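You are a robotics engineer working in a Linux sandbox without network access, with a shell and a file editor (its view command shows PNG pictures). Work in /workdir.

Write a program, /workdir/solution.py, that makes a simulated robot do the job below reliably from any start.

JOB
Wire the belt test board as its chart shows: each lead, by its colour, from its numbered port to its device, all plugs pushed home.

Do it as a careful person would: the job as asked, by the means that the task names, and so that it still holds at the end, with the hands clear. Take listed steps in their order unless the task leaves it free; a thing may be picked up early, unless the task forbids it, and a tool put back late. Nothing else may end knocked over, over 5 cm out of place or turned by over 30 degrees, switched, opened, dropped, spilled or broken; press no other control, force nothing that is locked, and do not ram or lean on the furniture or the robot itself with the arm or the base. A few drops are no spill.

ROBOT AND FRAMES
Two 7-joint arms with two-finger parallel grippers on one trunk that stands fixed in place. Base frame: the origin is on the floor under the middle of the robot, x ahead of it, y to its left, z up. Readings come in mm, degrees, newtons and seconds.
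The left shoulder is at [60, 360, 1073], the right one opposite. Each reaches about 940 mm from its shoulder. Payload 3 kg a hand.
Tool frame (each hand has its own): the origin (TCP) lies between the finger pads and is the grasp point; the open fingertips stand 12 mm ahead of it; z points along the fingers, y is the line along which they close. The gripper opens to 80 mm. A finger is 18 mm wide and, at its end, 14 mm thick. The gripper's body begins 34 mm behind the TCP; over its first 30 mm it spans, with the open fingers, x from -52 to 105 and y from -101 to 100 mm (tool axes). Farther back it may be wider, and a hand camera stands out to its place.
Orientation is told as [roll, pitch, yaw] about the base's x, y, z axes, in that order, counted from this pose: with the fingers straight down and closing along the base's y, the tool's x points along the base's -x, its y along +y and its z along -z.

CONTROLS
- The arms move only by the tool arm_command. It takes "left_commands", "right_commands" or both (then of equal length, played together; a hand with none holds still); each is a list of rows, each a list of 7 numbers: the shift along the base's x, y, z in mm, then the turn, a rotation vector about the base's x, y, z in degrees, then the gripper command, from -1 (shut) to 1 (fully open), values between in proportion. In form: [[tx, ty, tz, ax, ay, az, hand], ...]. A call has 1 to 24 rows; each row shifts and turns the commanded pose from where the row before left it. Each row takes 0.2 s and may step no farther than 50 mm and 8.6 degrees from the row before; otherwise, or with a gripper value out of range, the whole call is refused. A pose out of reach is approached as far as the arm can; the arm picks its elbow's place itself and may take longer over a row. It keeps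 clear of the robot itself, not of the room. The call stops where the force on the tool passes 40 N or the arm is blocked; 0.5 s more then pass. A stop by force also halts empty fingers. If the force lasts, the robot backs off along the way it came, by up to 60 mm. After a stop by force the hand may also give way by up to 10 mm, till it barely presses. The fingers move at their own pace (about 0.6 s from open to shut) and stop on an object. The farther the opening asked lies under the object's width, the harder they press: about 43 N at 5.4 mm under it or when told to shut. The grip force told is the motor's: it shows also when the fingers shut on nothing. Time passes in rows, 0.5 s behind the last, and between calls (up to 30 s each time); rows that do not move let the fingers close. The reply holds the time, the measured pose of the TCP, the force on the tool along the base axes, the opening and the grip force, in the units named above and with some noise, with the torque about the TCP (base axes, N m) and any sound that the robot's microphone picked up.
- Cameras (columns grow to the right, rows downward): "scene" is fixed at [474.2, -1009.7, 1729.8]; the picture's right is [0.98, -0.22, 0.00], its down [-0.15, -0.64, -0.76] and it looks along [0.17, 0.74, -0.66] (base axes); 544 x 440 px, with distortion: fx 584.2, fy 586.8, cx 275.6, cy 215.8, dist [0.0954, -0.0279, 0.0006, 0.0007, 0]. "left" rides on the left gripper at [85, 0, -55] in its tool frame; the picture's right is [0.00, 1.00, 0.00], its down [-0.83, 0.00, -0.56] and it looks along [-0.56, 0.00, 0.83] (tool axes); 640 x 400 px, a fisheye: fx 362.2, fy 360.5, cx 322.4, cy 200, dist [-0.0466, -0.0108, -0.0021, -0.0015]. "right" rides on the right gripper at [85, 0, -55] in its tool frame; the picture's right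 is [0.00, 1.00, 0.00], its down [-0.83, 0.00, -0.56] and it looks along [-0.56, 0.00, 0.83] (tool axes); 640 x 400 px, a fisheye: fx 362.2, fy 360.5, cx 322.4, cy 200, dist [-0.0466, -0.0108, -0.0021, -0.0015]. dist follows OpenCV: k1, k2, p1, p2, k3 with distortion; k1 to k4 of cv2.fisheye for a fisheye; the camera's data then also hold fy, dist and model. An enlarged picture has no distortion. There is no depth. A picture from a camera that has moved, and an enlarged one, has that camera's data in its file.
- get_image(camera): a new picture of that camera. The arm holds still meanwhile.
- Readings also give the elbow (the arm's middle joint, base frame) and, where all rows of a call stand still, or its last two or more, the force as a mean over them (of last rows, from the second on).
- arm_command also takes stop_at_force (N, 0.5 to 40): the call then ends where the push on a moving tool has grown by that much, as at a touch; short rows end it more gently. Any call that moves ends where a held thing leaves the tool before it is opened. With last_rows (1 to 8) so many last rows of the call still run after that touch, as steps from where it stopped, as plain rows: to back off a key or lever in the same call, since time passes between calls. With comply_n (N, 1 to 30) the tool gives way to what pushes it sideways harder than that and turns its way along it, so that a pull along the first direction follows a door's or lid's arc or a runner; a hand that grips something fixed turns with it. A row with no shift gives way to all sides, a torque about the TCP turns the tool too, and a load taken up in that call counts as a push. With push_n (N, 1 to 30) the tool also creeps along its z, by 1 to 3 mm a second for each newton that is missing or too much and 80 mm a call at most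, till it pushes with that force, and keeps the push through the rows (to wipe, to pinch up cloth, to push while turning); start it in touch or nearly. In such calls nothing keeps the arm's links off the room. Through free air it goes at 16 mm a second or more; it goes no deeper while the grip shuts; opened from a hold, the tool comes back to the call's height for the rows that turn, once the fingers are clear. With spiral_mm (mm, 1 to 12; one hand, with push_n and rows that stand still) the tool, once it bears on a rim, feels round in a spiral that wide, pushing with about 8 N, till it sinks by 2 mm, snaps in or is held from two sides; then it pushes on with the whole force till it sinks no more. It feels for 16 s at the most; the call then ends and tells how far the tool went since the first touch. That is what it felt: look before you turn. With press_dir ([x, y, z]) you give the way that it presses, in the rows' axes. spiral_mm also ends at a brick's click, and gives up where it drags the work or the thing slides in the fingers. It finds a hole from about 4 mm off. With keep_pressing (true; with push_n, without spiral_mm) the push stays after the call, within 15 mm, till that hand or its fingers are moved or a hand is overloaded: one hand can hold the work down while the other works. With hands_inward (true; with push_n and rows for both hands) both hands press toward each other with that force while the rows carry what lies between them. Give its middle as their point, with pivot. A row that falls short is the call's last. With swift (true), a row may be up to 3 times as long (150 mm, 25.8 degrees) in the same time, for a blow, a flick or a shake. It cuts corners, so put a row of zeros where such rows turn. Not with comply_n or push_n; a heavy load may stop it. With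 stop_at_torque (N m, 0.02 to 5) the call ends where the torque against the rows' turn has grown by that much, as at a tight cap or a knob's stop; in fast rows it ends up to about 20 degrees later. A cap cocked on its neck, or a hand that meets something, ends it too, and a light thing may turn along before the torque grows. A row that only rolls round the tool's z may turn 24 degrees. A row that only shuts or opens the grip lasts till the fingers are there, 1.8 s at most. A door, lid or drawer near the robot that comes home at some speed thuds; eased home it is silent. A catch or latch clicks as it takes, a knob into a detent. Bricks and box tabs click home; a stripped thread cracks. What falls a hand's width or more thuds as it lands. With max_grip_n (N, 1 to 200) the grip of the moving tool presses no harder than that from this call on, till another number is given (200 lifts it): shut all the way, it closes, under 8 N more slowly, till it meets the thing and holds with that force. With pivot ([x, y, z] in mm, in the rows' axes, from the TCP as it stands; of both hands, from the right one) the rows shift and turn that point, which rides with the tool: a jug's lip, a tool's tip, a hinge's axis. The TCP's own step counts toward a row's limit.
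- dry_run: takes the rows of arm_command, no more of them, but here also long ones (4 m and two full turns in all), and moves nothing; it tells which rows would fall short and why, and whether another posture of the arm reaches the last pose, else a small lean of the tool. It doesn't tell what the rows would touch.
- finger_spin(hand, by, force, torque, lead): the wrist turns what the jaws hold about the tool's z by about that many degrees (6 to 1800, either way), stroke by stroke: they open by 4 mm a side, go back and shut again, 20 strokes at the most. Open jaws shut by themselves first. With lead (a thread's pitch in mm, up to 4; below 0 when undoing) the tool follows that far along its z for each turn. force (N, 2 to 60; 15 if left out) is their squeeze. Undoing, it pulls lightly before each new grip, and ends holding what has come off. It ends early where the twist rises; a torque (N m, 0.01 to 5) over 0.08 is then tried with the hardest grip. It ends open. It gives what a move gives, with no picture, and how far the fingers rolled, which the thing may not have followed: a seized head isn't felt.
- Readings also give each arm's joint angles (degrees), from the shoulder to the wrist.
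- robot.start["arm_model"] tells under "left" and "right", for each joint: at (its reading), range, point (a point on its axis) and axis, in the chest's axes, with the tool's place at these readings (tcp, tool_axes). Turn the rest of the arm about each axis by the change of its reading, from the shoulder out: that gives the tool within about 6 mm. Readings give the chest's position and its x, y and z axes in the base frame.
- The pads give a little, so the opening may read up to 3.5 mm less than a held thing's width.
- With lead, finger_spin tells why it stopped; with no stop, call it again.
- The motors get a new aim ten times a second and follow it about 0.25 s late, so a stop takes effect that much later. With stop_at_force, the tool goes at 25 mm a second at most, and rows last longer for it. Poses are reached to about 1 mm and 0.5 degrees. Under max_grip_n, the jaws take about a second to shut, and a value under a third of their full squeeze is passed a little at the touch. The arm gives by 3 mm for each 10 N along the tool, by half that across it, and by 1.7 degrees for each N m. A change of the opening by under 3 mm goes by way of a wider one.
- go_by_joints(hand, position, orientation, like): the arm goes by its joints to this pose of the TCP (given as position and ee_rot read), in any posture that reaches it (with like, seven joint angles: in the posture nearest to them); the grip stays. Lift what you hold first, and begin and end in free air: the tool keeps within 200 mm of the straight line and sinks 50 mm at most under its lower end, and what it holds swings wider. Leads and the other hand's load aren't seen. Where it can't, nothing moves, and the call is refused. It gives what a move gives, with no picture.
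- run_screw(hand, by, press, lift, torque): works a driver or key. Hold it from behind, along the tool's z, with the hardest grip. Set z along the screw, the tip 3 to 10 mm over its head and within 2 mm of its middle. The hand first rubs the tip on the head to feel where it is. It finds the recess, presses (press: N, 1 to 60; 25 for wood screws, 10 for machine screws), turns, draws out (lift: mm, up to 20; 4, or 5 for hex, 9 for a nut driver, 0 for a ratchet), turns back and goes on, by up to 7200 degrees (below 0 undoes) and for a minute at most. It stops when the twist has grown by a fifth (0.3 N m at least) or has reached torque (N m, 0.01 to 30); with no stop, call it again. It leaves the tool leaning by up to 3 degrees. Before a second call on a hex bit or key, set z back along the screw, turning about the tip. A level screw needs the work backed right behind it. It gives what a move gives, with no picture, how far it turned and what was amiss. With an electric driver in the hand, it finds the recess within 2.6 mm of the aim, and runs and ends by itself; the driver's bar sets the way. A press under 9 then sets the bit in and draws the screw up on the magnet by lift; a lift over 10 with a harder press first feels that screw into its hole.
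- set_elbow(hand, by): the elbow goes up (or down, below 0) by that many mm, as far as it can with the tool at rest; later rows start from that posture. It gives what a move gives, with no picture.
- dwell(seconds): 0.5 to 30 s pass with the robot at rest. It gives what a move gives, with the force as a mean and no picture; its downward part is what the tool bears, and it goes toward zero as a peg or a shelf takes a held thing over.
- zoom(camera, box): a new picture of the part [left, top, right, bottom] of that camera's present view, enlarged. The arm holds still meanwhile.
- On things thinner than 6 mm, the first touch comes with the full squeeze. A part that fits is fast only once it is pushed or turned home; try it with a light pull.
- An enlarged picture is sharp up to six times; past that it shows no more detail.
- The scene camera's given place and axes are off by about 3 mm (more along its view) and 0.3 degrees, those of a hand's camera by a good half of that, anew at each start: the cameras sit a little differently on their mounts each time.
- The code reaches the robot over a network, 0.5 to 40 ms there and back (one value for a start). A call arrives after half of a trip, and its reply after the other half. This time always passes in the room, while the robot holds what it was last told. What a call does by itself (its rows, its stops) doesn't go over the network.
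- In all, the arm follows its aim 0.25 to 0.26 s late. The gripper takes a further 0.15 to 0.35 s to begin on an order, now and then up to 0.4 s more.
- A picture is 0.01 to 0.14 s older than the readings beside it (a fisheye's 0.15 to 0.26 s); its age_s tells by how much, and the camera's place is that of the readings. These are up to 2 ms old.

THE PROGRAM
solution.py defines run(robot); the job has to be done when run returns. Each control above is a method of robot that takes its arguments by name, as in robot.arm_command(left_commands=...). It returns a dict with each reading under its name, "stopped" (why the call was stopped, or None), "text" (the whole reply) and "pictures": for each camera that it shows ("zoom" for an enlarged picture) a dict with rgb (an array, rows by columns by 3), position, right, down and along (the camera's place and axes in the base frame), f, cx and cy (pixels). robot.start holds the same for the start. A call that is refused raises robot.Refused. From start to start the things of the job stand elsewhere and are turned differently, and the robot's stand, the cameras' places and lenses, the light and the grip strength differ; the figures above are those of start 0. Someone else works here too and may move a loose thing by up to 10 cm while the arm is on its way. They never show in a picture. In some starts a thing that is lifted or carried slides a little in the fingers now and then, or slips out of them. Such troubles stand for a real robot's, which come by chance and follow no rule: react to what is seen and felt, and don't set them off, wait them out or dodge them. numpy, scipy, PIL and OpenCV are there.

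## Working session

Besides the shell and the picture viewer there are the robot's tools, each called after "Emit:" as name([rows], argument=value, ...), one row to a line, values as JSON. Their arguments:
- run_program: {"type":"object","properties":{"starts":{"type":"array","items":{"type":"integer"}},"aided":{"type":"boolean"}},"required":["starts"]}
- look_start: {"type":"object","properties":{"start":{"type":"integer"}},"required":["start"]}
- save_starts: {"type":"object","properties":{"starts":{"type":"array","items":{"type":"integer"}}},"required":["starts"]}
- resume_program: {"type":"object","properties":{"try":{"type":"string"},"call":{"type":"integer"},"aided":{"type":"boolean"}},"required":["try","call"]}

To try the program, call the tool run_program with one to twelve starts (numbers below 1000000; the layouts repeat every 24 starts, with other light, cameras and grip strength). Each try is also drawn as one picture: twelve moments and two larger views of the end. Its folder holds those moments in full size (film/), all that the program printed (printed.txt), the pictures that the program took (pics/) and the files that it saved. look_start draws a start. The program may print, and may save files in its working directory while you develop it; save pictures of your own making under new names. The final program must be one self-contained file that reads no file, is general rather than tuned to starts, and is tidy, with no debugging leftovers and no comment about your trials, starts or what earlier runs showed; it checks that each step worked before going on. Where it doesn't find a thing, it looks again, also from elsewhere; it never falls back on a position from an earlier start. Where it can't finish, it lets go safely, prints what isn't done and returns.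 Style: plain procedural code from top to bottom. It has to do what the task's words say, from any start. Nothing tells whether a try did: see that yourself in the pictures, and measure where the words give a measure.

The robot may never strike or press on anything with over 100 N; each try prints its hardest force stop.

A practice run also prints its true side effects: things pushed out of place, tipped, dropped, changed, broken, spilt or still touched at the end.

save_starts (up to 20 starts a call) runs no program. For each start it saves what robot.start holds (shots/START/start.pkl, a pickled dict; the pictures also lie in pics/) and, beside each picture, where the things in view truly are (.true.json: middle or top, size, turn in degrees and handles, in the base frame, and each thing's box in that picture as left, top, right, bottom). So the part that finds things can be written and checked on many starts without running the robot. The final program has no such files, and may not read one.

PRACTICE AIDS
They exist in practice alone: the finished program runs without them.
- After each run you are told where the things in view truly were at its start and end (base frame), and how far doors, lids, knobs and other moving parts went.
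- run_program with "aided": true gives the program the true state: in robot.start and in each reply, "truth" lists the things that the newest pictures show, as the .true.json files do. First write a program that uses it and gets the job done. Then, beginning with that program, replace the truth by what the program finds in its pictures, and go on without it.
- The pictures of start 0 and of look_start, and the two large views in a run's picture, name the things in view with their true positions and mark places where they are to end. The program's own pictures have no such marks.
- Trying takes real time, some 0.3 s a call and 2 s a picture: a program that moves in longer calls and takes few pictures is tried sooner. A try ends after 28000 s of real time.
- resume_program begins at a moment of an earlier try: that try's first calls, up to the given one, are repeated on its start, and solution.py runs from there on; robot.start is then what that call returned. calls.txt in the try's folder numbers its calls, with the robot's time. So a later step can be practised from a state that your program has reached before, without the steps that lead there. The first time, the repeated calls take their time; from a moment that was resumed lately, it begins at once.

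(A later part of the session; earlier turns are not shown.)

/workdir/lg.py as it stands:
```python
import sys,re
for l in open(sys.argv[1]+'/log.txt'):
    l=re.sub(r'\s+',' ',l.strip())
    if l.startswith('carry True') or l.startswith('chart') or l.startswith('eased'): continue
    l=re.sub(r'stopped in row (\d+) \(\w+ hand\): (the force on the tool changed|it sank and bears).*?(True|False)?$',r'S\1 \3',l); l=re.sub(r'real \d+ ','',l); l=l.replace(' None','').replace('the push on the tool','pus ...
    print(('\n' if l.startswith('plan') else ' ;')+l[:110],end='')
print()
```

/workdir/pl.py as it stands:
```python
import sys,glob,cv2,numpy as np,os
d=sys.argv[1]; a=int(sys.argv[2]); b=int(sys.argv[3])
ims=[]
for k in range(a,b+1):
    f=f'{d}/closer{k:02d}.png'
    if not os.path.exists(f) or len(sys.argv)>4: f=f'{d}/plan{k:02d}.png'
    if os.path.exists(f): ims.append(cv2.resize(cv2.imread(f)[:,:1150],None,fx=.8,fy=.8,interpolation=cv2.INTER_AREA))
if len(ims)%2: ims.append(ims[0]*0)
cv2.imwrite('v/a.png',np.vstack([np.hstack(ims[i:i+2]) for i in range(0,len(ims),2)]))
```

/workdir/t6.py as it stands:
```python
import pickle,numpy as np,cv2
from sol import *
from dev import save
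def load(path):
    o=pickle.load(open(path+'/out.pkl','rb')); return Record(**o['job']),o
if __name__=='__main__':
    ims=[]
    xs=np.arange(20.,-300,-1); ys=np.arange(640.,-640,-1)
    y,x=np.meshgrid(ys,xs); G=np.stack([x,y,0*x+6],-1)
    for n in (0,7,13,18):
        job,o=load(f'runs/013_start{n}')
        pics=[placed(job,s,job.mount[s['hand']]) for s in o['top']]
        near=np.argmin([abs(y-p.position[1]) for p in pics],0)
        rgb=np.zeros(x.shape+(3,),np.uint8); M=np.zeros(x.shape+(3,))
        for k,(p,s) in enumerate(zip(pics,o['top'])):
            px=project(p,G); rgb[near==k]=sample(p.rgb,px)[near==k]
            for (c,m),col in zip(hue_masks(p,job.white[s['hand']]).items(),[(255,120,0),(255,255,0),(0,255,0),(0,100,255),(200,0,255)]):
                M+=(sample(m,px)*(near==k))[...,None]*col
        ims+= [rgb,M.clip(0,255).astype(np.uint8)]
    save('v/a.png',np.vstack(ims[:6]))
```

```bash
cd /workdir && cat src/e_plan.py src/f_handle.py src/g_run.py
```

```text
# ---------------------------------------------------------------- planning

def grasp_height(lean):
    """The height of the grasp point when the fingertips are just off the bench."""
    return 12.6 * np.cos(np.radians(lean)) + 9.0 * np.sin(np.radians(lean))


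def wound_yaw(job, hand, places, yaws):
    """The yaws, counted on so that the wrist is nearest to the middle of its range."""
    middle = bearing(job, hand, places)[0] + SIDE[hand] * np.mean(WRIST_RANGE)
    return middle + wrap(yaws - middle)


def within_reach(job, hand, places, yaws, lean):
    """Whether the arm can take these poses in its ordinary posture."""
    fingers = heading(yaws) * np.sin(np.radians(lean)) - np.array([0, 0, np.cos(np.radians(lean))])
    out = places - to_board(job, SHOULDER * [1, SIDE[hand], 1])
    wrist = out - 207 * fingers - 88 * unit(out - fingers * (out * fingers).sum(-1, keepdims=True))
    twist = SIDE[hand] * (wound_yaw(job, hand, places, yaws) - bearing(job, hand, places)[0])
    return (np.linalg.norm(wrist, axis=-1) < ARM_LENGTH) & (twist > WRIST_RANGE[0]) & (twist < WRIST_RANGE[1])


def hand_points(places, yaws, lean, widths):
    """Points on the underside of the hand at these poses and openings."""
    parts = [(*patch([-13, 13], np.linspace(-90, 90, 13)), 33), (*patch([-20, 0, 20], [-105, -92, 92, 105]), 45),
             (*patch([30, 52], [-14, 0, 14]), 45), (*patch([-70, -88, -105], [-22, 0, 22]), 42),
             (*patch([-9, 9], [-27, 27]), 25), (*patch([-9, 9], [-15.5, 15.5]), -12)]
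    ahead, aside = (np.concatenate([part[k] for part in parts]).astype(float) for k in (0, 1))
    up = np.concatenate([np.full(len(part[0]), float(part[2])) for part in parts])
    aside = aside + np.sign(aside) * (up < 30) * widths[:, None] / 2
    cos, sin = np.cos(np.radians(lean)), np.sin(np.radians(lean))
    return spread(places, yaws, ahead * cos - up * sin, aside) + np.outer(ahead * sin + up * cos, [0, 0, 1])


def clashes(job, places, yaws, lean, widths):
    """Whether the hand would meet the board or leave the bench, and for each socket, a plug in it."""
    x, y, z = np.moveaxis(hand_points(places, yaws, lean, widths), -1, 0)
    ys = [socket.y for socket in job.sockets]
    by_board = (y > min(ys) - 75) & (y < max(ys) + 75)
    board = by_board & ((x > 25) | (x > -5) & (z < BOX_HEIGHT) | (x > -11) & (z < 8)) | (np.abs(y) > BENCH_SIDE - 15)
    low = (x > -50) & (z < SOCKET_Z + PLUG_RADIUS + 4)
    return board.any(1), {socket: (low & (np.abs(y - socket) < PLUG_RADIUS + 6)).any(1) for socket in ys}


def is_clear(job, board, sockets):
    return ~np.any([board, *(sockets[y] for ys in job.plugged.values() for y in ys)], 0)


def clutter_map(masks, plugs):
    """What lies on the bench: 1 for cable and 3 for plugs, their bare ends included."""
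    clutter = np.max(list(masks.values()), 0)
    for plug in plugs:
        if plug.seen:
            for along, radius in (((-24.0, PLUG_TIP - PIN_LENGTH), PLUG_RADIUS), ((0.0, PLUG_TIP), 4.0)):
                shape = patch(np.arange(*along, 0.5), np.arange(-radius, radius, 0.5))
                clutter[cell(spread(plug.place, plug.yaw, *shape))] = 3
    return clutter


def holds(plug, distance):
    """Where a plug can be held, on its body or its cable: places, yaws toward its tip, distances from its middle."""
    back = np.array([-GRIP_AT, -GRIP_AT + 5, -GRIP_AT - 4] if plug.seen else [])
    places, yaws = plug.place - back[:, None] * heading(plug.yaw), np.full(len(back), plug.yaw)
    points, distance = MAP[np.isfinite(distance)], distance[np.isfinite(distance)]
    for along in [*range(38 if plug.seen else 10, 110, 9), *range(110, 330, 18)]:
        ring = points[np.abs(distance - along) < 1.5]
        while len(ring):
            here = np.linalg.norm(ring - ring[0], axis=1) < 7
            near = (np.linalg.norm(points - ring[here].mean(0), axis=1) < 11) & (np.abs(distance - along) < 14)
            ring = ring[~here]
            if 50 < near.sum() < 185:
                offsets = points[near] - points[near].mean(0)
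                line = np.linalg.svd(offsets, full_matrices=False)[2][0]
                line *= -np.sign((offsets @ line) @ distance[near]) or 1
                places = np.vstack([places, points[near].mean(0)])
                yaws = np.append(yaws, np.degrees(np.arctan2(line[1], line[0])))
                back = np.append(back, along)
    return places, yaws, back


def grasps(job, masks, clutter, plug):
    """Ways to take hold of a plug or its cable, with their costs: a record of arrays for each lean of the hand."""
    distance = cable_distance(masks, plug.colour, plug.place)
    places, yaws, back = holds(plug, distance)
    k, skew, shift = (grid.ravel() for grid in np.meshgrid(
        np.arange(len(back)), [0, 15, -15, 30, -30, 45, -45, 57, -57, 68, -68], [0, 3, -3, 8, -8, 17, -17, 27, -27]))
    on_body = back[k] < 20 if plug.seen else np.zeros(len(k), bool)
    radius = np.where(on_body, PLUG_RADIUS, CABLE_RADIUS + 0.8)
    width = 2 * (10 * np.tan(np.radians(np.abs(skew))) + radius / np.cos(np.radians(skew)) + 4 + np.abs(shift))
    k, skew, shift, on_body, radius, width = (a[width <= 80] for a in (k, skew, shift, on_body, radius, width))
    yaw = yaws[k] + skew
    place = places[k] + shift[:, None] * heading(yaw + 90)

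    ahead, aside = patch(np.arange(-10.0, 11, 2.5), np.arange(-1.0, 17, 2.5))
    under = sum(clutter[cell(spread(place, yaw, ahead, side * (aside + width[:, None] / 2)))].sum(1) for side in (1, -1))
    ahead, aside = patch(np.arange(-9.0, 10, 3), np.linspace(-0.5, 0.5, 21))
    between = spread(place, yaw, ahead, aside * width[:, None])
    own = np.abs(ndimage.minimum_filter(distance, 5)[cell(between)] - back[k, None]) < 25 + np.abs(skew[:, None]) / 2
    if plug.seen:
        offset = (between - plug.place) @ turn_z(plug.yaw)
        own |= on_body[:, None] & (np.abs(offset[..., 1]) < PLUG_RADIUS + 1.5) & (offset[..., 0] > 0)
    caught = (clutter[cell(between)] * ~own).sum(1) * width / 40
    cost = 0.22 * under + 0.6 * caught + (skew / 27) ** 2 + np.abs(shift) / 9
    cost += np.where(on_body, np.abs(back[k] + GRIP_AT) / 5, 1.0 + back[k] / 45)
    cost += np.clip(-place[:, 0] - (BENCH_DEPTH - 18), 0, None)

    ways = []
    for lean, flip, extra in ((LEAN, 0, 0.0), (LEAN, 180, 0.5), (22.0, 0, 1.5), (22.0, 180, 1.5)):
        way = Record(place=place + [0, 0, grasp_height(lean)], yaw=yaw + flip, lean=lean, flip=flip, width=width,
                     back=back[k], on_body=on_body, cost=cost + extra)
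        for spot, facing in job.misses:
            way.cost += 4 * ((np.linalg.norm(way.place - spot, axis=1) < 14) & (np.abs(wrap(way.yaw - facing)) < 25))
        board, way.sockets = clashes(job, way.place, way.yaw, lean, width)
        way.usable = {hand: is_clear(job, board, way.sockets) & within_reach(job, hand, way.place, way.yaw, lean)
                      for hand in HANDS}
        way.direct = on_body & (lean == LEAN and flip == 0)
        ways.append(way)
    return ways


def serves(job, hand, socket):
    """Whether the hand can push a plug home in that socket."""
    return within_reach(job, hand, np.array([-12.0, socket, SOCKET_Z + 6]), 0.0, LEAN)


def best_grasp(job, ways, socket, hands=HANDS, without=None):
    """The cheapest grasp that brings a plug toward a socket, at once or by laying it down elsewhere."""
    best = Record(cost=NO_WAY)
    for way, hand in product(ways, hands):
        direct = way.direct & serves(job, hand, socket)
        usable = way.usable[hand] if without is None else way.usable[hand] & ~way.sockets[without]
        costs = np.where(usable, way.cost + np.where(direct, 0, RELAY_COST), NO_WAY)
        if len(costs) and costs.min() < best.cost:
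            k = costs.argmin()
            best = Record(cost=costs[k], hand=hand, socket=socket, direct=direct[k], place=way.place[k], lean=way.lean,
                          yaw=wound_yaw(job, hand, way.place[k], way.yaw[k]), flip=way.flip, width=way.width[k],
                          back=way.back[k], on_body=way.on_body[k])
    return best


def open_sockets(job, colour):
    return [y for y in job.wiring[colour] if y not in job.plugged[colour]]


def next_grasp(job, masks, plugs):
    """The grasp to make now: an easy one, for a socket whose plug will least hinder what is left."""
    clutter = clutter_map(masks, plugs)
    ways = [grasps(job, masks, clutter, plug) for plug in plugs]
    best, lowest = None, NO_WAY
    for plug, own in zip(plugs, ways):
        for socket in open_sockets(job, plug.colour):
            grasp = best_grasp(job, own, socket)
            cost = grasp.cost + (0 if plug.seen else 25) - (3 if plug.colour == job.last_colour else 0)
            for other, theirs in zip(plugs, ways):
                if other is not plug and cost < lowest:
                    goal = open_sockets(job, other.colour)[-1]
                    hindrance = best_grasp(job, theirs, goal, without=socket).cost - best_grasp(job, theirs, goal).cost
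                    cost += min(1.5 * hindrance, 25) + (other.colour != plug.colour and abs(other.place[1] - socket) < 70)
            if grasp.cost < NO_WAY and cost < lowest:
                best, lowest = grasp, cost
                best.plug = plug
    return best


def relay_spot(job, masks, plugs, grasp):
    """Where to lay a plug down so that a hand can take it to its socket: the plug's place and yaw."""
    x, y, yaw = (grid.ravel() for grid in np.meshgrid(
        np.arange(-220.0, -99, 12), np.arange(-400.0, 401, 16), np.arange(-90.0, 91, 15)))
    spot = np.stack([x, y, np.full_like(x, grasp_height(LEAN))], -1)
    held = spot - grasp.back * heading(yaw)
    slack = 8 + min(grasp.back, 160) / 5
    good = within_reach(job, grasp.hand, held, yaw + grasp.flip, grasp.lean) & (held[:, 0] > 14 - BENCH_DEPTH)
    good &= np.any([serves(job, hand, grasp.socket) & np.all(
        [within_reach(job, hand, spot + [slack, 0, 0], yaw + turn, LEAN) for turn in (-25, 25)], 0) for hand in HANDS], 0)
    spot, held, yaw = spot[good], held[good], yaw[good]
    widths = np.full(len(yaw), 30.0)
    good = is_clear(job, *clashes(job, held, yaw + grasp.flip, grasp.lean, widths))
    if not good.any():
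        return None
    cost = np.where(good, 0.0, NO_WAY)
    for turn in (-20, 0, 20):
        cost += 1.5 * ~is_clear(job, *clashes(job, spot + [slack, 0, 0], yaw + turn, LEAN, widths))

    colour = grasp.plug.colour
    ours = np.minimum(cable_distance(masks, colour, grasp.plug.place) / 500, 1.0)
    clutter = clutter_map({**masks, colour: masks[colour] * ours}, [p for p in plugs if p is not grasp.plug])
    ahead, aside = patch(np.arange(-42.0, 31, 3), np.arange(-36.0, 37, 3))
    weight = np.exp(-((ahead + 6) / 26) ** 2 - (aside / 24) ** 2)
    cost += clutter[cell(spread(spot, yaw, ahead, aside))] @ weight / 4

    anchors = [np.array([-90.0, y, 0]) for y in job.plugged[colour]]
    toward = (anchors + [grasp.plug.place])[0] - (spot - 60 * heading(yaw)) * [1, 1, 0]
    length = np.linalg.norm(toward, axis=1)
    cost += 1.2 * (1 + (unit(toward) * heading(yaw)).sum(1)) + np.abs(yaw) / 120 + length / 250
    cost += np.clip(length - (CABLE_LENGTH - 150), 0, None) / (8 if anchors else 80)
    cost += np.clip(-(spot - 70 * heading(yaw))[:, 0] - (BENCH_DEPTH - 30), 0, None) / 12
    for place, _ in job.relays:
        cost += 2.0 * (np.linalg.norm(spot - place, axis=1) < 35) * (colour == _)
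    return spot[cost.argmin()], yaw[cost.argmin()]


# ---------------------------------------------------------------- handling

def travel(job, hand, place, yaw, lean, rest=0):
    """Takes the empty hand to a pose over the bench, rising first where it is low."""
    now, (now_yaw, now_lean, _) = pose(job, hand)
    waypoints = [(np.array([now[0], now[1], CARRY_Z]), now_yaw, now_lean)] if now[2] < CARRY_Z - 5 else []
    if not move(job, hand, waypoints + [(place, yaw, lean)], rest=rest):
        return False
    return np.linalg.norm(pose(job, hand)[0] - place) < 10


def grip_width(job, hand, width):
    """Sets the opening that the next rows ask for."""
    job.grip[hand] = float(np.clip(width / 40.0 - 1.0, -1.0, 1.0))


def set_gap(job, hand, width):
    grip_width(job, hand, width)
    play(job, hand, [np.zeros(6)])


def look_closer(job, masks, plugs, grasp):
    """Plans the grasp anew from right above it. None if the plug is no longer as it was seen."""
    hand, plug = grasp.hand, grasp.plug
    grip_width(job, hand, grasp.width)
    if not travel(job, hand, grasp.place * [1, 1, 0] + [0, 0, CARRY_Z], grasp.yaw, grasp.lean, rest=2):
        return None
    offset = (MAP - grasp.place) @ turn_z(grasp.yaw)
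    paint(job, masks, hand, look(job, hand), (np.abs(offset[..., 0] - 10) < 80) & (np.abs(offset[..., 1]) < 110))
    plugs[:] = loose_plugs(job, masks)
    same = [p for p in plugs if p.colour == plug.colour and np.linalg.norm(p.place - plug.place) < 15]
    if not same:
        return None
    plug = min(same, key=lambda p: np.linalg.norm(p.place - plug.place))
    ways = grasps(job, masks, clutter_map(masks, plugs), plug)
    for way in ways:
        way.cost += NO_WAY * (np.linalg.norm(way.place - grasp.place, axis=1) > 45)
    closer = best_grasp(job, ways, grasp.socket, [hand])
    closer.plug = plug
    return closer if closer.cost < grasp.cost + 6 else None


def lower(job, hand, height, limit):
    """Lowers the hand, slowly at the end, till it touches or is a little under that height."""
    drop = pose(job, hand)[0][2] - height - 3.0
    count = int(max(1, np.ceil(drop / 3.0)))
    play(job, hand, [[0, 0, -drop / count, 0, 0, 0]] * count + [[0, 0, -1.0, 0, 0, 0]] * 6, stop_at_force=limit)
    return pose(job, hand)[0][2] - height


def take(job, grasp):
    """Goes down on the grasp and shuts the fingers. Returns whether they hold what was meant."""
    hand = grasp.hand
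    over = grasp.place + [0, 0, 20]
    grip_width(job, hand, grasp.width)
    if not (move(job, hand, [(over * [1, 1, 0] + [0, 0, CARRY_Z], grasp.yaw, grasp.lean)])
            and move(job, hand, [(over, grasp.yaw, grasp.lean)], step=25.0)
            and trim(job, hand, over, grasp.yaw, grasp.lean, within=0.8)):
        return False
    short = lower(job, hand, grasp.place[2], 4.0)
    DEBUG("lowered", round(short, 1), force(job, hand).round(1), job.reading["stopped"])
    if short > (7.0 if grasp.on_body else 3.5):
        return False
    play(job, hand, [[0, 0, 0.4 + 0.25 * max(force(job, hand)[2], 0), 0, 0, 0]])
    set_gap(job, hand, 0)
    DEBUG("shut", gap(job, hand), job.reading[hand + "_grip_force"], force(job, hand).round(1), pose(job, hand)[0].round(1))
    return 11.5 < gap(job, hand) < 16 if grasp.on_body else 0.8 < gap(job, hand) < 16


def carry(job, hand, place, yaw, lean, height):
    """Lifts what the hand holds, draws it clear of the board and takes it over a place."""
    now, (now_yaw, now_lean, _) = pose(job, hand)
    held = gap(job, hand)
    lane = np.clip((now[0] + place[0]) / 2, -170, -130)
    start = np.array([min(now[0], lane), now[1], height])
    legs = [[(now + [0, 0, 55], now_yaw, now_lean), (start, now_yaw, now_lean)],
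            [(np.array([min(place[0], lane), place[1], height]), yaw, lean),
             (np.array([place[0], place[1], height]), yaw, lean)]]
    for leg in legs:
        arrived = move(job, hand, leg, step=25.0)
        DEBUG("carry", arrived, job.reading["stopped"], gap(job, hand), force(job, hand).round(1))
        if not arrived or gap(job, hand) < 0.5 * held or np.linalg.norm(force(job, hand)) > 8:
            return False
    return True


def let_go(job, hand):
    """Puts down what the hand holds, well inside the bench, opens and rises."""
    place, (yaw, lean, _) = pose(job, hand)
    if gap(job, hand) > 0.8 and place[2] > 35:
        spot = np.array([np.clip(place[0], -200, -165), place[1], max(place[2], 60)])
        move(job, hand, [(spot, yaw, lean), (spot * [1, 1, 0] + [0, 0, 38], yaw, lean)], step=20.0)
        lower(job, hand, grasp_height(lean) + 4, 4.0)
    release(job, hand)


def release(job, hand):
    if job.grip[hand] < -0.95:
        set_gap(job, hand, gap(job, hand) + 12)
    place, (yaw, lean, _) = pose(job, hand)
    if place[2] < CARRY_Z:
        move(job, hand, [(place + [0, 0, 12], yaw, lean), (np.array([place[0], place[1], CARRY_Z]), yaw, lean)], step=25.0)


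def relay(job, grasp, spot, yaw):
    """Lays the held plug, or the plug at the end of the held cable, down at spot."""
    hand = grasp.hand
    hanging = 0.0 if grasp.on_body else min(grasp.back, 230.0)
    held = spot - grasp.back * heading(yaw)
    held[2] = grasp_height(grasp.lean)
    facing = wound_yaw(job, hand, held, yaw + grasp.flip)
    over = held + 0.8 * max(hanging - 30, 0) * heading(yaw)
    job.relays.append((spot, grasp.plug.colour))
    if carry(job, hand, over, facing, grasp.lean, max(CARRY_Z, hanging + 55)):
        touch = over * [1, 1, 0] + [0, 0, max(hanging + 15, 60)]
        move(job, hand, [(touch, facing, grasp.lean), (held + [0, 0, 20], facing, grasp.lean)], step=18.0)
        lower(job, hand, held[2] + 4, 4.0)
    let_go(job, hand)


def heard_snap(job):
    return "snap" in job.reading["text"] or "click" in job.reading["text"]


def push_home(job, hand, mouth, yaw, lean):
    """Pushes the held plug into a socket; with the hand at mouth, its tip is at the hole. Returns whether it is home."""
    ahead = np.array([1.0, 0, 0])
    if not (move(job, hand, [(mouth - 5 * ahead, yaw, lean)], step=12.0) and trim(job, hand, mouth - 5 * ahead, yaw, lean)):
        return False
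    play(job, hand, [[1.25, 0, 0, 0, 0, 0]] * 8, stop_at_force=5.0)
    depth = (pose(job, hand)[0] - mouth)[0]
    DEBUG("enter", (pose(job, hand)[0] - mouth).round(1), force(job, hand).round(1), job.reading["stopped"])
    snapped = heard_snap(job)
    if depth < 3.0:
        way = [float(v) for v in turn_z(job.board_yaw) @ ahead]
        play(job, hand, [np.zeros(6)] * 3, push_n=12.0, spiral_mm=4.0, press_dir=way)
        depth = (pose(job, hand)[0] - mouth)[0]
        snapped |= heard_snap(job)
        DEBUG("spiral", (pose(job, hand)[0] - mouth).round(1), force(job, hand).round(1), job.reading["stopped"], snapped)
        if depth < 3.0:
            return False
    for _ in range(3):
        play(job, hand, [[1.0, 0, 0, 0, 0, 0]] * int(max(PIN_LENGTH - depth, 0) + 5),
             stop_at_force=float(np.clip(PUSH_FORCE + force(job, hand)[0], 4, PUSH_FORCE)))
        depth = (pose(job, hand)[0] - mouth)[0]
        snapped |= heard_snap(job)
        DEBUG("push", (pose(job, hand)[0] - mouth).round(1), force(job, hand).round(1), job.reading["stopped"], snapped)
        if snapped and force(job, hand)[0] < -8 or depth > PIN_LENGTH + 3:
            break
    play(job, hand, [[0.2 * min(force(job, hand)[0], 0), 0, 0, 0, 0, 0]])
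    DEBUG("eased", (pose(job, hand)[0] - mouth).round(1), force(job, hand).round(1))
    return snapped and depth > PIN_LENGTH - 3


def plug_in(job, grasp):
    """Takes the held plug to its socket and pushes it home. Returns whether it is home."""
    hand, socket = grasp.hand, np.array([0.0, grasp.socket, SOCKET_Z])
    before = socket + [GRIP_AT - PLUG_TIP - 25, 0, grasp_height(LEAN) - PLUG_RADIUS]
    if carry(job, hand, before - [25, 0, 0], 0.0, LEAN, CARRY_Z):
        for _ in range(2):
            if not move(job, hand, [(before, 0.0, LEAN)], step=20.0, rest=SETTLE):
                break
            held = held_plug(job, hand, grasp.plug.colour)
            if held is None:
                break
            place, (yaw, lean, _) = pose(job, hand)
            tip, axis = held
            pitch = np.degrees(np.arcsin(axis[2]))
            level = np.clip(lean - pitch, LEAN - 6, LEAN + 14)
            reach = tool_axes(0.0, level) @ tool_axes(*pose(job, hand)[1]).T @ (tip - place)
            if abs(pitch + level - lean) > 4 or reach[0] < PIN_LENGTH + 13:
                break
            if push_home(job, hand, socket - reach, 0.0, level):
                release(job, hand)
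                return True
            place, (yaw, lean, _) = pose(job, hand)
            move(job, hand, [(place - [18, 0, 0], yaw, lean)], step=4.0)
    let_go(job, hand)
    return False


# ---------------------------------------------------------------- the job

def wire(job):
    """Handles one plug after another till all are home."""
    hand, shift = "right", 0.0
    for _ in range(MOST_TURNS):
        masks = survey(job, hand, shift)
        if not any(open_sockets(job, colour) for colour in COLOURS):
            return
        plugs = loose_plugs(job, masks)
        grasp = next_grasp(job, masks, plugs)
        DEBUG("plan", plan=(job, masks, plugs, grasp))
        if grasp is None:
            shift = 70.0 if shift <= 0 else -70.0
            continue
        hand = grasp.hand
        park(job, OTHER[hand])
        closer = look_closer(job, masks, plugs, grasp)
        spot = relay_spot(job, masks, plugs, closer) if closer and not closer.direct else None
        DEBUG("closer", plan=(job, masks, plugs, closer), spot=spot)
        if closer is None or not (closer.direct or spot):
            job.misses.append((grasp.place, grasp.yaw))
            continue
        job.last_colour = closer.plug.colour
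        if not take(job, closer):
            job.misses.append((closer.place, closer.yaw))
            release(job, hand)
        elif not closer.direct:
            relay(job, closer, *spot)
        elif plug_in(job, closer):
            job.plugged[closer.plug.colour].append(closer.socket)


def run(robot):
    job = new_job(robot)
    try:
        park(job, "right")
        locate_board(job)
        study_board(job)
        wire(job)
    except (GiveUp, robot.Refused) as trouble:
        print("Stopped:", trouble)
    for hand in HANDS:
        park(job, hand)
    DEBUG("end", job.plugged, job.reading["t"])
```

View /workdir/start0/pics/000_scene.png

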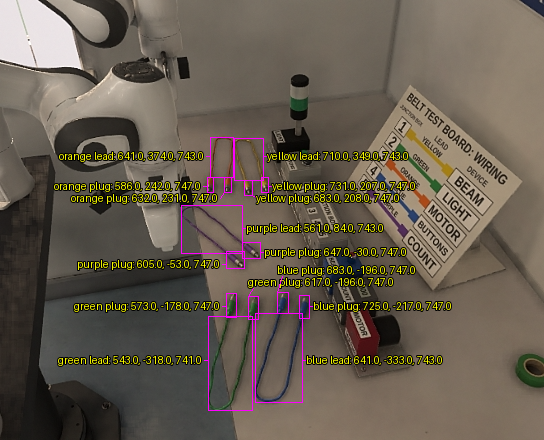

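```bash
cd /workdir && ls runs runs/014_start0 runs/014_start0/film shots v | head -150; cat dev.py; cat t7.py; python3 lg.py runs/014_start0
```

```text
runs:
003_start0
004_start0
005_start0
006_start0
007_start0
008_start0
009_start23
010_start0
011_start0
011_start1
011_start12
011_start13
011_start18
011_start7
012_start18
013_start0
013_start13
013_start18
013_start7
014_start0
014_start13

runs/014_start0:
calls.txt
closer01.pkl
closer01.png
closer02.pkl
closer02.png
closer03.pkl
closer03.png
closer04.pkl
closer04.png
closer05.pkl
closer05.png
closer06.pkl
closer06.png
closer07.pkl
closer07.png
closer08.pkl
closer08.png
closer09.pkl
closer09.png
closer10.pkl
closer10.png
closer11.pkl
closer11.png
closer12.pkl
closer12.png
closer13.pkl
closer13.png
closer14.pkl
closer14.png
closer15.pkl
closer15.png
closer16.pkl
closer16.png
closer17.pkl
closer17.png
closer18.pkl
closer18.png
closer19.pkl
closer19.png
closer20.pkl
closer20.png
closer21.pkl
closer21.png
closer22.pkl
closer22.png
closer23.pkl
closer23.png
closer24.pkl
closer24.png
closer25.pkl
closer25.png
closer26.pkl
closer26.png
closer27.pkl
closer27.png
closer28.pkl
closer28.png
closer29.pkl
closer29.png
closer30.pkl
closer30.png
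film
film.png
held01.png
held02.png
held03.png
held04.png
held05.png
held06.png
held07.png
held08.png
held10.png
held12.png
held14.png
log.txt
pics
plan01.pkl
plan01.png
plan02.pkl
plan02.png
plan03.pkl
plan03.png
plan04.pkl
plan04.png
plan05.pkl
plan05.png
plan06.pkl
plan06.png
plan07.pkl
plan07.png
plan08.pkl
plan08.png
plan09.pkl
plan09.png
plan10.pkl
plan10.png
plan11.pkl
plan11.png
plan12.pkl
plan12.png
plan13.pkl
plan13.png
plan14.pkl
plan14.png
plan15.pkl
plan15.png
plan16.pkl
plan16.png
plan17.pkl
plan17.png
plan18.pkl
plan18.png
plan19.pkl
plan19.png
plan20.pkl
plan20.png
plan21.pkl
plan21.png
plan22.pkl
plan22.png
plan23.pkl
plan23.png
plan24.pkl
plan24.png
plan25.pkl
plan25.png
import numpy as np, cv2, pickle, json
from scipy.spatial.transform import Rotation as Rot
R0=np.diag([-1.,1,-1])
def ori(roll=0,pitch=0,yaw=0): return Rot.from_euler('xyz',[roll,pitch,yaw],degrees=True).as_matrix()@R0
def cam_R(c): return np.array([c['right'],c['down'],c['along']],float)
def project(c,P):
    q=(np.asarray(P,float)-np.array(c['position']))@cam_R(c).T
    m=c.get('model')
    if m=='fisheye':
        r=np.hypot(q[...,0],q[...,1])+1e-12; t=np.arctan2(r,q[...,2]); k=c['dist']
        s=t*(1+k[0]*t**2+k[1]*t**4+k[2]*t**6+k[3]*t**8)/r
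        x,y=q[...,0]*s,q[...,1]*s
    else:
        x,y=q[...,0]/q[...,2],q[...,1]/q[...,2]
        if m=='radial':
            k=c['dist']; r2=x*x+y*y; s=1+k[0]*r2+k[1]*r2**2+k[4]*r2**3
            x,y=x*s+2*k[2]*x*y+k[3]*(r2+2*x*x),y*s+k[2]*(r2+2*y*y)+2*k[3]*x*y
    return np.stack([c['f']*x+c['cx'],c.get('fy',c['f'])*y+c['cy']],-1)
def rays(c,uv):
    uv=np.asarray(uv,float)
    x=(uv[...,0]-c['cx'])/c['f']; y=(uv[...,1]-c['cy'])/c.get('fy',c['f'])
    m=c.get('model')
    if m=='fisheye':
        k=c['dist']; td=np.hypot(x,y)+1e-12; t=td.copy()
        for _ in range(20): t=td/(1+k[0]*t**2+k[1]*t**4+k[2]*t**6+k[3]*t**8)
        d=np.stack([x/td*np.sin(t),y/td*np.sin(t),np.cos(t)],-1)
    else:
        if m=='radial':
            p=cv2.undistortPoints(np.stack([x,y],-1).reshape(-1,1,2),np.eye(3),np.array(c['dist'])).reshape(uv.shape); x,y=p[...,0],p[...,1]
        d=np.stack([x,y,np.ones_like(x)],-1); d/=np.linalg.norm(d,axis=-1,keepdims=True)
    return d@cam_R(c)
def triang(obs):
    A=np.zeros((3,3));b=np.zeros(3)
    for c,uv in obs:
        d=rays(c,uv); M=np.eye(3)-np.outer(d,d); A+=M; b+=M@np.array(c['position'])
    return np.linalg.solve(A,b)
def loadpic(path):
    c=json.load(open(path.replace('.png','.json'))); c['rgb']=cv2.imread(path)[...,::-1].copy(); return c
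def ortho(c,o,ex,ey,w,h,s):
    u,v=np.meshgrid(np.arange(int(w*s))/s,np.arange(int(h*s))/s)
    P=np.array(o,float)+u[...,None]*np.array(ex,float)+v[...,None]*np.array(ey,float)
    uv=project(c,P).astype(np.float32)
    return cv2.remap(c['rgb'],uv[...,0],uv[...,1],cv2.INTER_LINEAR)
def save(n,rgb): cv2.imwrite(n,np.ascontiguousarray(rgb[...,::-1]))
class D:
    def __init__(s,robot):
        s.r=robot; s.last=robot.start; s.grip={'left':1,'right':1}; s.log=[]
    def pose(s,h): return np.array(s.last[h+'_position']),ori(*s.last[h+'_ee_rot'])
    def cmd(s,h,rows,**kw):
        s.last=s.r.arm_command(**{h+'_commands':[[float(x) for x in r] for r in rows]},**kw); return s.last
    def move(s,h,p,R=None,step=40,fix=1,**kw):
        for it in range(1+fix):
            p0,Ra=s.pose(h); d=np.array(p)-p0
            w=np.zeros(3) if R is None else Rot.from_matrix(R@Ra.T).as_rotvec(degrees=True)
            if it and np.linalg.norm(d)<.4 and np.linalg.norm(w)<.3: break
            n=int(max(1,np.ceil(np.linalg.norm(d)/step),np.ceil(np.linalg.norm(w)/8)))
            left=n
            while left:
                k=min(24,left); left-=k
                r=s.cmd(h,[[*(d/n),*(w/n),s.grip[h]]]*k,**kw)
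                if r['stopped']: print('STOP',r['stopped']); return r
        return s.last
    def hand(s,h,g,**kw):
        s.grip[h]=g; return s.cmd(h,[[0,0,0,0,0,0,g]],**kw)
    def pic(s,h,tag=''):
        r=s.r.get_image(camera=h); s.log.append((tag,r,s.last)); return r['pictures'][h]
    def zoom(s,h,box,tag=''):
        r=s.r.zoom(camera=h,box=[int(b) for b in box]); s.log.append((tag,r,s.last)); return r['pictures']['zoom']
    def zoom_at(s,h,c,P,half,tag=''):
        u,v=project(c,P); H,W=c['rgb'].shape[:2]
        return s.zoom(h,[max(0,u-half),max(0,v-half),min(W,u+half),min(H,v+half)],tag)
    def show(s,h,tag=''):
        r=s.last; print(tag,'t',r['t'],r[h+'_position'],r[h+'_ee_rot'],'F',r[h+'_force'],'T',r[h+'_torque'],'gap',r[h+'_finger_gap'],r[h+'_grip_force'],r['stopped'],[l for l in r['text'].split('\n') if not l.startswith(('left','right','chest','t:'))])
    def dump(s): pickle.dump(s.log,open('log.pkl','wb'))
from t6 import *
import time,dbg,os
os.chdir('v')
ims=[]
for n in (0,7,13,18):
    job,o=load(f'../runs/013_start{n}')
    job.plugged={c:[] for c in COLOURS}; job.misses=[]; job.relays=[]; job.last_colour=None
    y=MAP[...,1]; masks={c:np.zeros(y.shape,np.float32) for c in COLOURS}
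    t=time.time()
    for k,s in enumerate(o['top']):
        p=placed(job,s,job.mount[s['hand']]); paint(job,masks,s['hand'],p,SIDE[s['hand']]*y>145 if k else np.isfinite(y))
    t1=time.time(); plugs=loose_plugs(job,masks); t2=time.time()
    g=next_grasp(job,masks,plugs); t3=time.time()
    sp=relay_spot(job,masks,plugs,g)
    print(t1-t,t2-t1,t3-t2,time.time()-t3)
    ims.append(dbg.draw(job,masks,plugs,g,sp)[0])
    cl=clutter_map(masks,plugs)
    for p in plugs:
        w=grasps(job,masks,cl,p)
        for s in job.wiring[p.colour]:
            b=best_grasp(job,w,s); b.plug=p
            print('  ',p.place.round(),p.yaw,dbg.draw(job,masks,plugs,b,None)[1] if b.cost<999 else 'none')
cv2.imwrite('a.png',np.vstack(ims))

plan 1 t=61 right purple->-84 direct cost 0.0 yaw -61 lean 10 flip 0 w 23 back 7 at -182,-47 ;closer 1 t=70 right purple->-84 direct cost 0.0 yaw -61 lean 10 flip 0 w 23 back 7 at -180,-49 ;lowered 1.0 [ 0.6 -0.8 -0.1] S11  ;shut 14.0 43.5 [-0.3 0.7 0.8] [-180.1 -50.7 15.1] ;held [-3.54 1.51 -1.43 -0.75 -0.08] 1.0 0.07 ;enter [ 2.8 0.4 -0.4] [-2.2 0.5 -1.6] ;spiral [11.7 0.2 -0.5] [-1.6 0.7 -0.2] S3 True ;push [11.7 0.2 -0.5] [-1. 0.2 -0.8] S5 True ;push [11.7 0.2 -0.4] [-1.1 0.4 -0.3] S5 True ;push [11.7 0.2 -0.4] [-1.1 0.3 -1. ] S5 True
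plan 2 t=118 right blue->-42 direct cost 0.0 yaw 62 lean 10 flip 0 w 23 back 7 at -104,-200 ;closer 2 t=126 right blue->-42 direct cost 0.0 yaw 63 lean 10 flip 0 w 23 back 7 at -104,-200 ;lowered 0.9 [-0.4 0.6 1.1] S10  ;shut 13.7 43.0 [-0.5 0.5 0.4] [-104.6 -199.6 14.9] ;held [-4.02 1.38 -1.17 -0.96 0.18] 1.0 0.07 ;enter [ 3.7 0.3 -0.2] [-3.4 -2.6 0. ] ;push [11.4 0. -0.2] [-17.4 -4.5 4.6] True
plan 3 t=162 left green->335 direct cost 0.0 yaw 49 lean 10 flip 0 w 23 back 7 at -213,-160 ;closer 3 t=170 left green->335 direct cost 0.0 yaw 50 lean 10 flip 0 w 23 back 7 at -210,-158 ;lowered 0.8 [ 0.4 -0. 1. ] S12  ;shut 13.8 42.9 [ 0.7 0.2 -0.2] [-210.5 -157.2 14.7] ;held [-5.32 1.67 -1.71 2.24 0.67] 1.0 0.05 ;enter [ 2.9 0.3 -0.7] [-1.1 -1.9 1.1] S8  ;spiral [11.7 -0.3 -0.1] [ 0.2 -1.1 0.3] S3 True ;push [13. -0.1 -0.3] [-15.6 -2.1 4.6] True
plan 4 t=218 left green->42 direct cost 0.0 yaw -97 lean 10 flip 0 w 23 back 7 at -200,-76 ;closer 4 t=226 left green->42 direct cost 0.0 yaw -95 lean 10 flip 0 w 23 back 7 at -202,-77 ;lowered 0.8 [0.8 0.6 0.5] S11  ;shut 13.7 42.8 [-0.7 -0.4 -0.3] [-202.5 -78.3 15. ] ;held [ 2.02 1.7 -3.28 10.68 -0.38] 0.98 0.06
plan 5 t=260 right purple->-255 direct cost 0.6 yaw 27 lean 10 flip 0 w 34 back 7 at -64,98 ;closer 5 t=267 right purple->-255 direct cost 1.2 yaw 27 lean 10 flip 0 w 44 back 7 at -66,101 ;lowered 0.6 [-1.1 -0.6 -0.3] S12  ;shut 14.2 43.3 [ 0.1 -0.7 0.6] [-67.2 100.4 15. ] ;held [-2.2 1.54 -1.56 -1.07 -0.31] 1.0 0.06 ;enter [ 3.1 0.4 -0.6] [-2.8 -0.7 0. ] ;push [11.4 0.5 -0.8] [-0.9 -0.2 0.4] S12 True ;push [11.4 0.6 -0.9] [-18.3 -0.4 3.9] True
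plan 6 t=309 left orange->0 direct cost 0.0 yaw -102 lean 10 flip 0 w 23 back 7 at -196,248 ;closer 6 t=317 left orange->0 direct cost 0.0 yaw -104 lean 10 flip 0 w 23 back 7 at -198,245 ;lowered 0.9 [-0.3 -0.2 0.3] S10  ;shut 13.8 42.6 [ 0.2 -0. 1.1] [-197.9 245.3 15. ] ;held [-0.45 1.37 -1.39 11.38 0.48] 0.97 0.06
plan 7 t=349 left orange->0 direct cost 0.0 yaw -20 lean 10 flip 0 w 23 back 7 at -159,-1 ;closer 7 t=355 left orange->0 direct cost 0.0 yaw -18 lean 10 flip 0 w 23 back 7 at -156,-1 ;lowered 0.7 [0.4 0.3 0. ] S11  ;shut 13.7 43.1 [-0.1 -0.7 -0.5] [-155.5 -1. 15.7] ;held [-3.2 1.43 -2.11 3.98 -0.24] 0.99 0.07 ;enter [ 1.9 -0.3 1.3] [0.3 2.4 0.1] S7  ;spiral [10.7 0.3 1.5] [-0.8 0.8 -0.1] S3 True ;push [11.6 -0.2 1.4] [-14.1 4.8 3.1] True
plan 8 t=395 left yellow->84 direct cost 1.6 yaw -62 lean 10 flip 0 w 42 back 7 at -104,213 ;closer 8 t=402 left yellow->84 direct cost 1.6 yaw -60 lean 10 flip 0 w 42 back 7 at -104,211 ;lowered 0.8 [-0.3 0.5 -0.3] S11  ;shut 13.7 42.9 [-0.4 0.4 -0.2] [-104. 210.9 14.9] ;held [ 0.12 1.7 -0.64 -1.28 0.25] 1.0 0.07 ;enter [3. 0.3 0. ] [-3.7 -1.8 -1. ] ;push [11.4 0.3 -0.1] [-0.9 -0.8 -1. ] S12 True ;push [11.3 0.4 -0.2] [-1.9 -2.2 -0.9] S5 True ;push [11.3 0.2 -0.2] [-1.4 -0.5 -1. ] S5 True
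plan 9 t=441 left yellow->-175 relay cost 7.8 yaw -5 lean 22 flip 0 w 28 back 12 at -39,200 ;closer 9 t=446 left yellow->-175 relay cost 7.8 yaw -7 lean 22 flip 0 w 28 back 12 at -38,201 spot -208,224,90 ;lowered 0.7 [0. 0.2 0.7] S11  ;shut 14.0 42.9 [ 1.2 0.2 -0.1] [-37.7 200.6 15.8]
plan 10 t=478 right yellow->-175 direct cost 0.0 yaw 82 lean 10 flip 0 w 23 back 7 at -211,211 ;closer 10 t=484 right yellow->-175 direct cost 0.0 yaw 82 lean 10 flip 0 w 23 back 7 at -209,217 ;lowered 0.8 [0.2 0.2 0.9] S11  ;shut 14.1 43.0 [-0.2 0.7 0.9] [-209.2 216.7 15.8] ;held [-1.77 1.37 -2.78 4.99 0.14] 1.0 0.06 ;enter [2. 0.3 0.2] [-0.2 0.2 1.1] S8  ;spiral [11.9 0.2 0.3] [ 0.8 0.5 -0.7] S3 True ;push [12.2 0.3 0.4] [-1.3 -0.6 0.8] S5 True ;push [12.2 0.3 0.5] [-1.5 -0.2 -0.6] S5 True ;push [12.2 0.4 0.4] [-1.1 0.3 -0.4] S5 True
plan 11 t=530 right orange->-345 direct cost 3.1 yaw 17 lean 10 flip 0 w 52 back 12 at -94,143 ;closer 11 t=536 right orange->-345 relay cost 7.2 yaw 49 lean 10 flip 0 w 14 back 56 at -123,119 spot -160,160 ;lowered 1.0 [-0.7 -0.2 0.5] S11  ;shut 3.0 42.9 [ 0.4 -0.2 0.7] [-122.2 120.5 15.2]
plan 12 t=565 right orange->-345 direct cost 0.0 yaw 76 lean 10 flip 0 w 23 back 7 at -153,150 ;closer 12 t=572 right orange->-345 direct cost 0.0 yaw 76 lean 10 flip 0 w 23 back 7 at -151,157 ;lowered 0.8 [ 0.8 0.1 -0.2] S12  ;shut 14.0 43.0 [-0.7 0.1 -0.4] [-151.8 157.9 14.9] ;held [-6.16 1.53 -1.05 -0.81 0.59] 1.0 0.06 ;enter [ 3.1 0.7 -0.2] [-2.5 1.4 1.1] ;push [11.1 0.9 -0. ] [ 0.4 -0. -0.7] S12 True ;push [11.2 0.9 0.1] [-18.2 0.6 4.5] True
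plan 13 t=612 right blue->210 relay cost 5.0 yaw -88 lean 10 flip 0 w 23 back 7 at -199,-284 ;closer 13 t=618 right blue->210 relay cost 5.0 yaw -87 lean 10 flip 0 w 23 back 7 at -198,-289 spot -124,176,6 ;lowered 0.7 [-0.1 0.7 0.2] S11  ;shut 13.8 43.1 [-0.5 -0.5 0. ] [-199.2 -290.3 14.7]
plan 14 t=648 left blue->210 direct cost 0.0 yaw 46 lean 10 flip 0 w 23 back 7 at -129,81 ;closer 14 t=654 left blue->210 direct cost 0.0 yaw 46 lean 10 flip 0 w 23 back 7 at -128,84 ;lowered 0.7 [0.3 1. 0.5] S11  ;shut 14.0 43.5 [0.1 0.7 0.9] [-128.1 85.4 14.8] ;held [-5.58 1.7 -0.71 -0.65 0.48] 1.0 0.08 ;enter [2. 0.3 0.1] [ 0.3 0.4 -0.2] S7  ;spiral [10.4 0.2 0.8] [-0.3 0.3 0.1] S3 True ;push [11.9 0. 0.8] [-14.8 0.3 3. ] True
plan 15 t=699 left green->42 relay cost 6.8 yaw -171 lean 10 flip 0 w 14 back 37 at -237,329 ;closer 15 t=708 none
plan 16 t=719 left green->42 relay cost 7.2 yaw -184 lean 10 flip 0 w 14 back 55 at -214,329 ;closer 16 t=727 none
plan 17 t=739 left green->42 relay cost 7.3 yaw 6 lean 10 flip 180 w 14 back 37 at -234,329 ;closer 17 t=743 none
plan 18 t=750 left green->42 relay cost 7.6 yaw -180 lean 10 flip 0 w 14 back 73 at -196,328 ;closer 18 t=758 none
plan 19 t=770 left green->42 relay cost 7.7 yaw -5 lean 10 flip 180 w 14 back 55 at -215,328 ;closer 19 t=773 none
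plan 20 t=781 left green->42 relay cost 8.0 yaw -174 lean 10 flip 0 w 14 back 91 at -178,329 ;closer 20 t=789 none
plan 21 t=800 left green->42 relay cost 8.1 yaw -145 lean 10 flip 0 w 26 back 37 at -233,330 ;closer 21 t=807 none
plan 22 t=817 left green->42 relay cost 8.1 yaw 0 lean 10 flip 180 w 14 back 73 at -196,328 ;closer 22 t=820 left green->42 relay cost 8.1 yaw -1 lean 10 flip 180 w 14 back 73 at -195,327 spot -172,160,- ;lowered 0.9 [ 0.1 -0.9 0.4] S10  ;shut 2.5 43.0 [0.5 0.4 0.4] [-196.2 328.4 15. ]
plan 23 t=846 left green->42 relay cost 7.9 yaw -184 lean 10 flip 0 w 30 back 46 at -225,340 ;closer 23 t=854 none
plan 24 t=866 left green->42 relay cost 8.1 yaw 2 lean 10 flip 180 w 14 back 73 at -196,331 ;closer 24 t=869 left green->42 relay cost 8.1 yaw -3 lean 10 flip 180 w 14 back 73 at -196,329 spot -184,112,- ;lowered 0.8 [ 0.1 -0.4 3.4] ;shut 0.0 33.2 [ 0.8 -1. 3.2] [-195.9 330.5 14.8]
plan 25 t=887 left green->42 relay cost 8.4 yaw -3 lean 10 flip 180 w 30 back 46 at -225,341 ;closer 25 t=892 none
plan 26 t=900 left green->42 relay cost 8.4 yaw -177 lean 10 flip 0 w 14 back 109 at -161,335 ;closer 26 t=908 left green->42 relay cost 8.4 yaw 21 lean 10 flip 180 w 19 back 73 at -197,330 spot -184,112,- ;lowered 0.9 [ 0.2 -0.2 0.8] S12  ;shut 0.2 33.5 [-0.3 -1. 0. ] [-196.5 330.7 14.9]
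plan 27 t=932 left green->42 relay cost 7.4 yaw -185 lean 10 flip 0 w 20 back 46 at -231,353 ;closer 27 t=941 none
plan 28 t=952 left green->42 relay cost 7.6 yaw -187 lean 10 flip 0 w 14 back 73 at -203,345 ;closer 28 t=961 none
plan 29 t=973 left green->42 relay cost 7.6 yaw 0 lean 10 flip 180 w 14 back 37 at -239,350 ;closer 29 t=976 none
plan 30 t=984 left green->42 relay cost 7.9 yaw -11 lean 10 flip 180 w 14 back 64 at -212,346 ;closer 30 t=988 none ;end {'orange': [np.float64(0.0), np.float64(-345.3879574274862)], 'yellow': [np.float64(84.0), np.float64(-175
```

```bash
cd /workdir && cat lay.py; ls shots shots/0 shots/0/pics v; cat shots/0/pics/*scene*.true.json | head -60; python3 pl.py runs/014_start0 1 15 p
```

```text
import pickle,json,numpy as np,glob
for s in range(24):
    th={}
    for c in ['scene','left','right']:
        for t in json.load(open(f'shots/{s}/pics/000_{c}.true.json'))['things']:
            th[(t['name'],tuple(t['centre']))]=t
    d=pickle.load(open(f'shots/{s}/start.pkl','rb'))
    print(s,set(n for n,_ in th if 'plug' not in n and 'lead' not in n), d['left_position'],d['right_position'],d['chest position'])
    print('   ',' '.join(f"{n[0]}({c[0]:.0f},{c[1]:.0f},{c[2]:.0f},{t['yaw']:.0f},{t['tilt']})" for (n,c),t in sorted(th.items()) if 'plug' in n))
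shots:
0
1
10
11
12
13
14
15
16
17
18
19
2
20
21
22
23
3
4
5
6
7
8
9

shots/0:
pics
start.pkl

shots/0/pics:
000_left.json
000_left.png
000_left.true.json
000_right.json
000_right.png
000_right.true.json
000_scene.json
000_scene.png
000_scene.true.json

v:
a.png
b.png
scene0.png
scene1.png
scene2.png
scene3.png
{"time_s": 0.0, "things": [{"name": "yellow lead", "centre": [710.0, 349.0, 743.0], "corners": [[729.0, 439.0, 742.0], [694.0, 443.0, 742.0], [684.0, 242.0, 747.0], [732.0, 241.0, 747.0]], "top_z": 747.0, "box": [234, 138, 263, 180]}, {"name": "yellow plug", "centre": [683.0, 208.0, 747.0], "size": [15.0, 15.0, 51.0], "yaw": -1.0, "tilt": 90, "foot_top_z": [740.0, 755.0], "box": [244, 180, 252, 195]}, {"name": "yellow plug", "centre": [731.0, 207.0, 747.0], "size": [15.0, 15.0, 51.0], "yaw": 178.0, "tilt": 90, "foot_top_z": [740.0, 755.0], "box": [261, 177, 268, 192]}, {"name": "green lead", "centre": [543.0, -318.0, 741.0], "corners": [[560.0, -209.0, 747.0], [495.0, -401.0, 733.0], [524.0, -411.0, 741.0], [605.0, -227.0, 747.0]], "top_z": 747.0, "box": [208, 316, 252, 410]}, {"name": "green plug", "centre": [573.0, -178.0, 747.0], "size": [15.0, 15.0, 51.0], "yaw": -23.0, "tilt": 90, "foot_top_z": [739.0, 756.0], "box": [226, 293, 236, 317]}, {"name": "green plug", "centre": [617.0, -196.0, 747.0], "size": [15.0, 15.0, 51.0], "yaw": -23.0, "tilt": 90, "foot_top_z": [739.0, 756.0], "box": [248, 296, 258, 319]}, {"name": "orange lead", "centre": [641.0, 374.0, 743.0], "corners": [[643.0, 469.0, 742.0], [593.0, 274.0, 747.0], [640.0, 263.0, 747.0], [677.0, 458.0, 742.0]], "top_z": 747.0, "box": [210, 137, 233, 177]}, {"name": "orange plug", "centre": [586.0, 242.0, 747.0], "size": [15.0, 15.0, 51.0], "yaw": -12.0, "tilt": 90, "foot_top_z": [740.0, 755.0], "box": [207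, 177, 213, 192]}, {"name": "orange plug", "centre": [632.0, 231.0, 747.0], "size": [15.0, 15.0, 51.0], "yaw": 167.0, "tilt": 90, "foot_top_z": [740.0, 755.0], "box": [224, 177, 231, 192]}, {"name": "blue lead", "centre": [641.0, -333.0, 743.0], "corners": [[668.0, -226.0, 747.0], [581.0, -403.0, 742.0], [620.0, -419.0, 742.0], [711.0, -247.0, 747.0]], "top_z": 747.0, "box": [255, 313, 302, 402]}, {"name": "blue plug", "centre": [683.0, -196.0, 747.0], "size": [15.0, 15.0, 51.0], "yaw": 153.0, "tilt": 90, "foot_top_z": [740.0, 755.0], "box": [277, 292, 288, 313]}, {"name": "blue plug", "centre": [725.0, -217.0, 747.0], "size": [15.0, 15.0, 51.0], "yaw": 152.0, "tilt": 90, "foot_top_z": [740.0, 755.0], "box": [299, 295, 309, 318]}, {"name": "purple lead", "centre": [561.0, 84.0, 743.0], "corners": [[533.0, 171.0, 742.0], [501.0, 157.0, 738.0], [589.0, -23.0, 747.0], [631.0, -1.0, 747.0]], "top_z": 747.0, "box": [181, 205, 242, 253]}, {"name": "purple plug", "centre": [605.0, -53.0, 747.0], "size": [15.0, 15.0, 51.0], "yaw": -152.0, "tilt": 90, "foot_top_z": [739.0, 756.0], "box": [226, 251, 244, 268]}, {"name": "purple plug", "centre": [647.0, -30.0, 747.0], "size": [15.0, 15.0, 51.0], "yaw": -152.0, "tilt": 90, "foot_top_z": [739.0, 756.0], "box": [242, 242, 260, 258]}]}
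```

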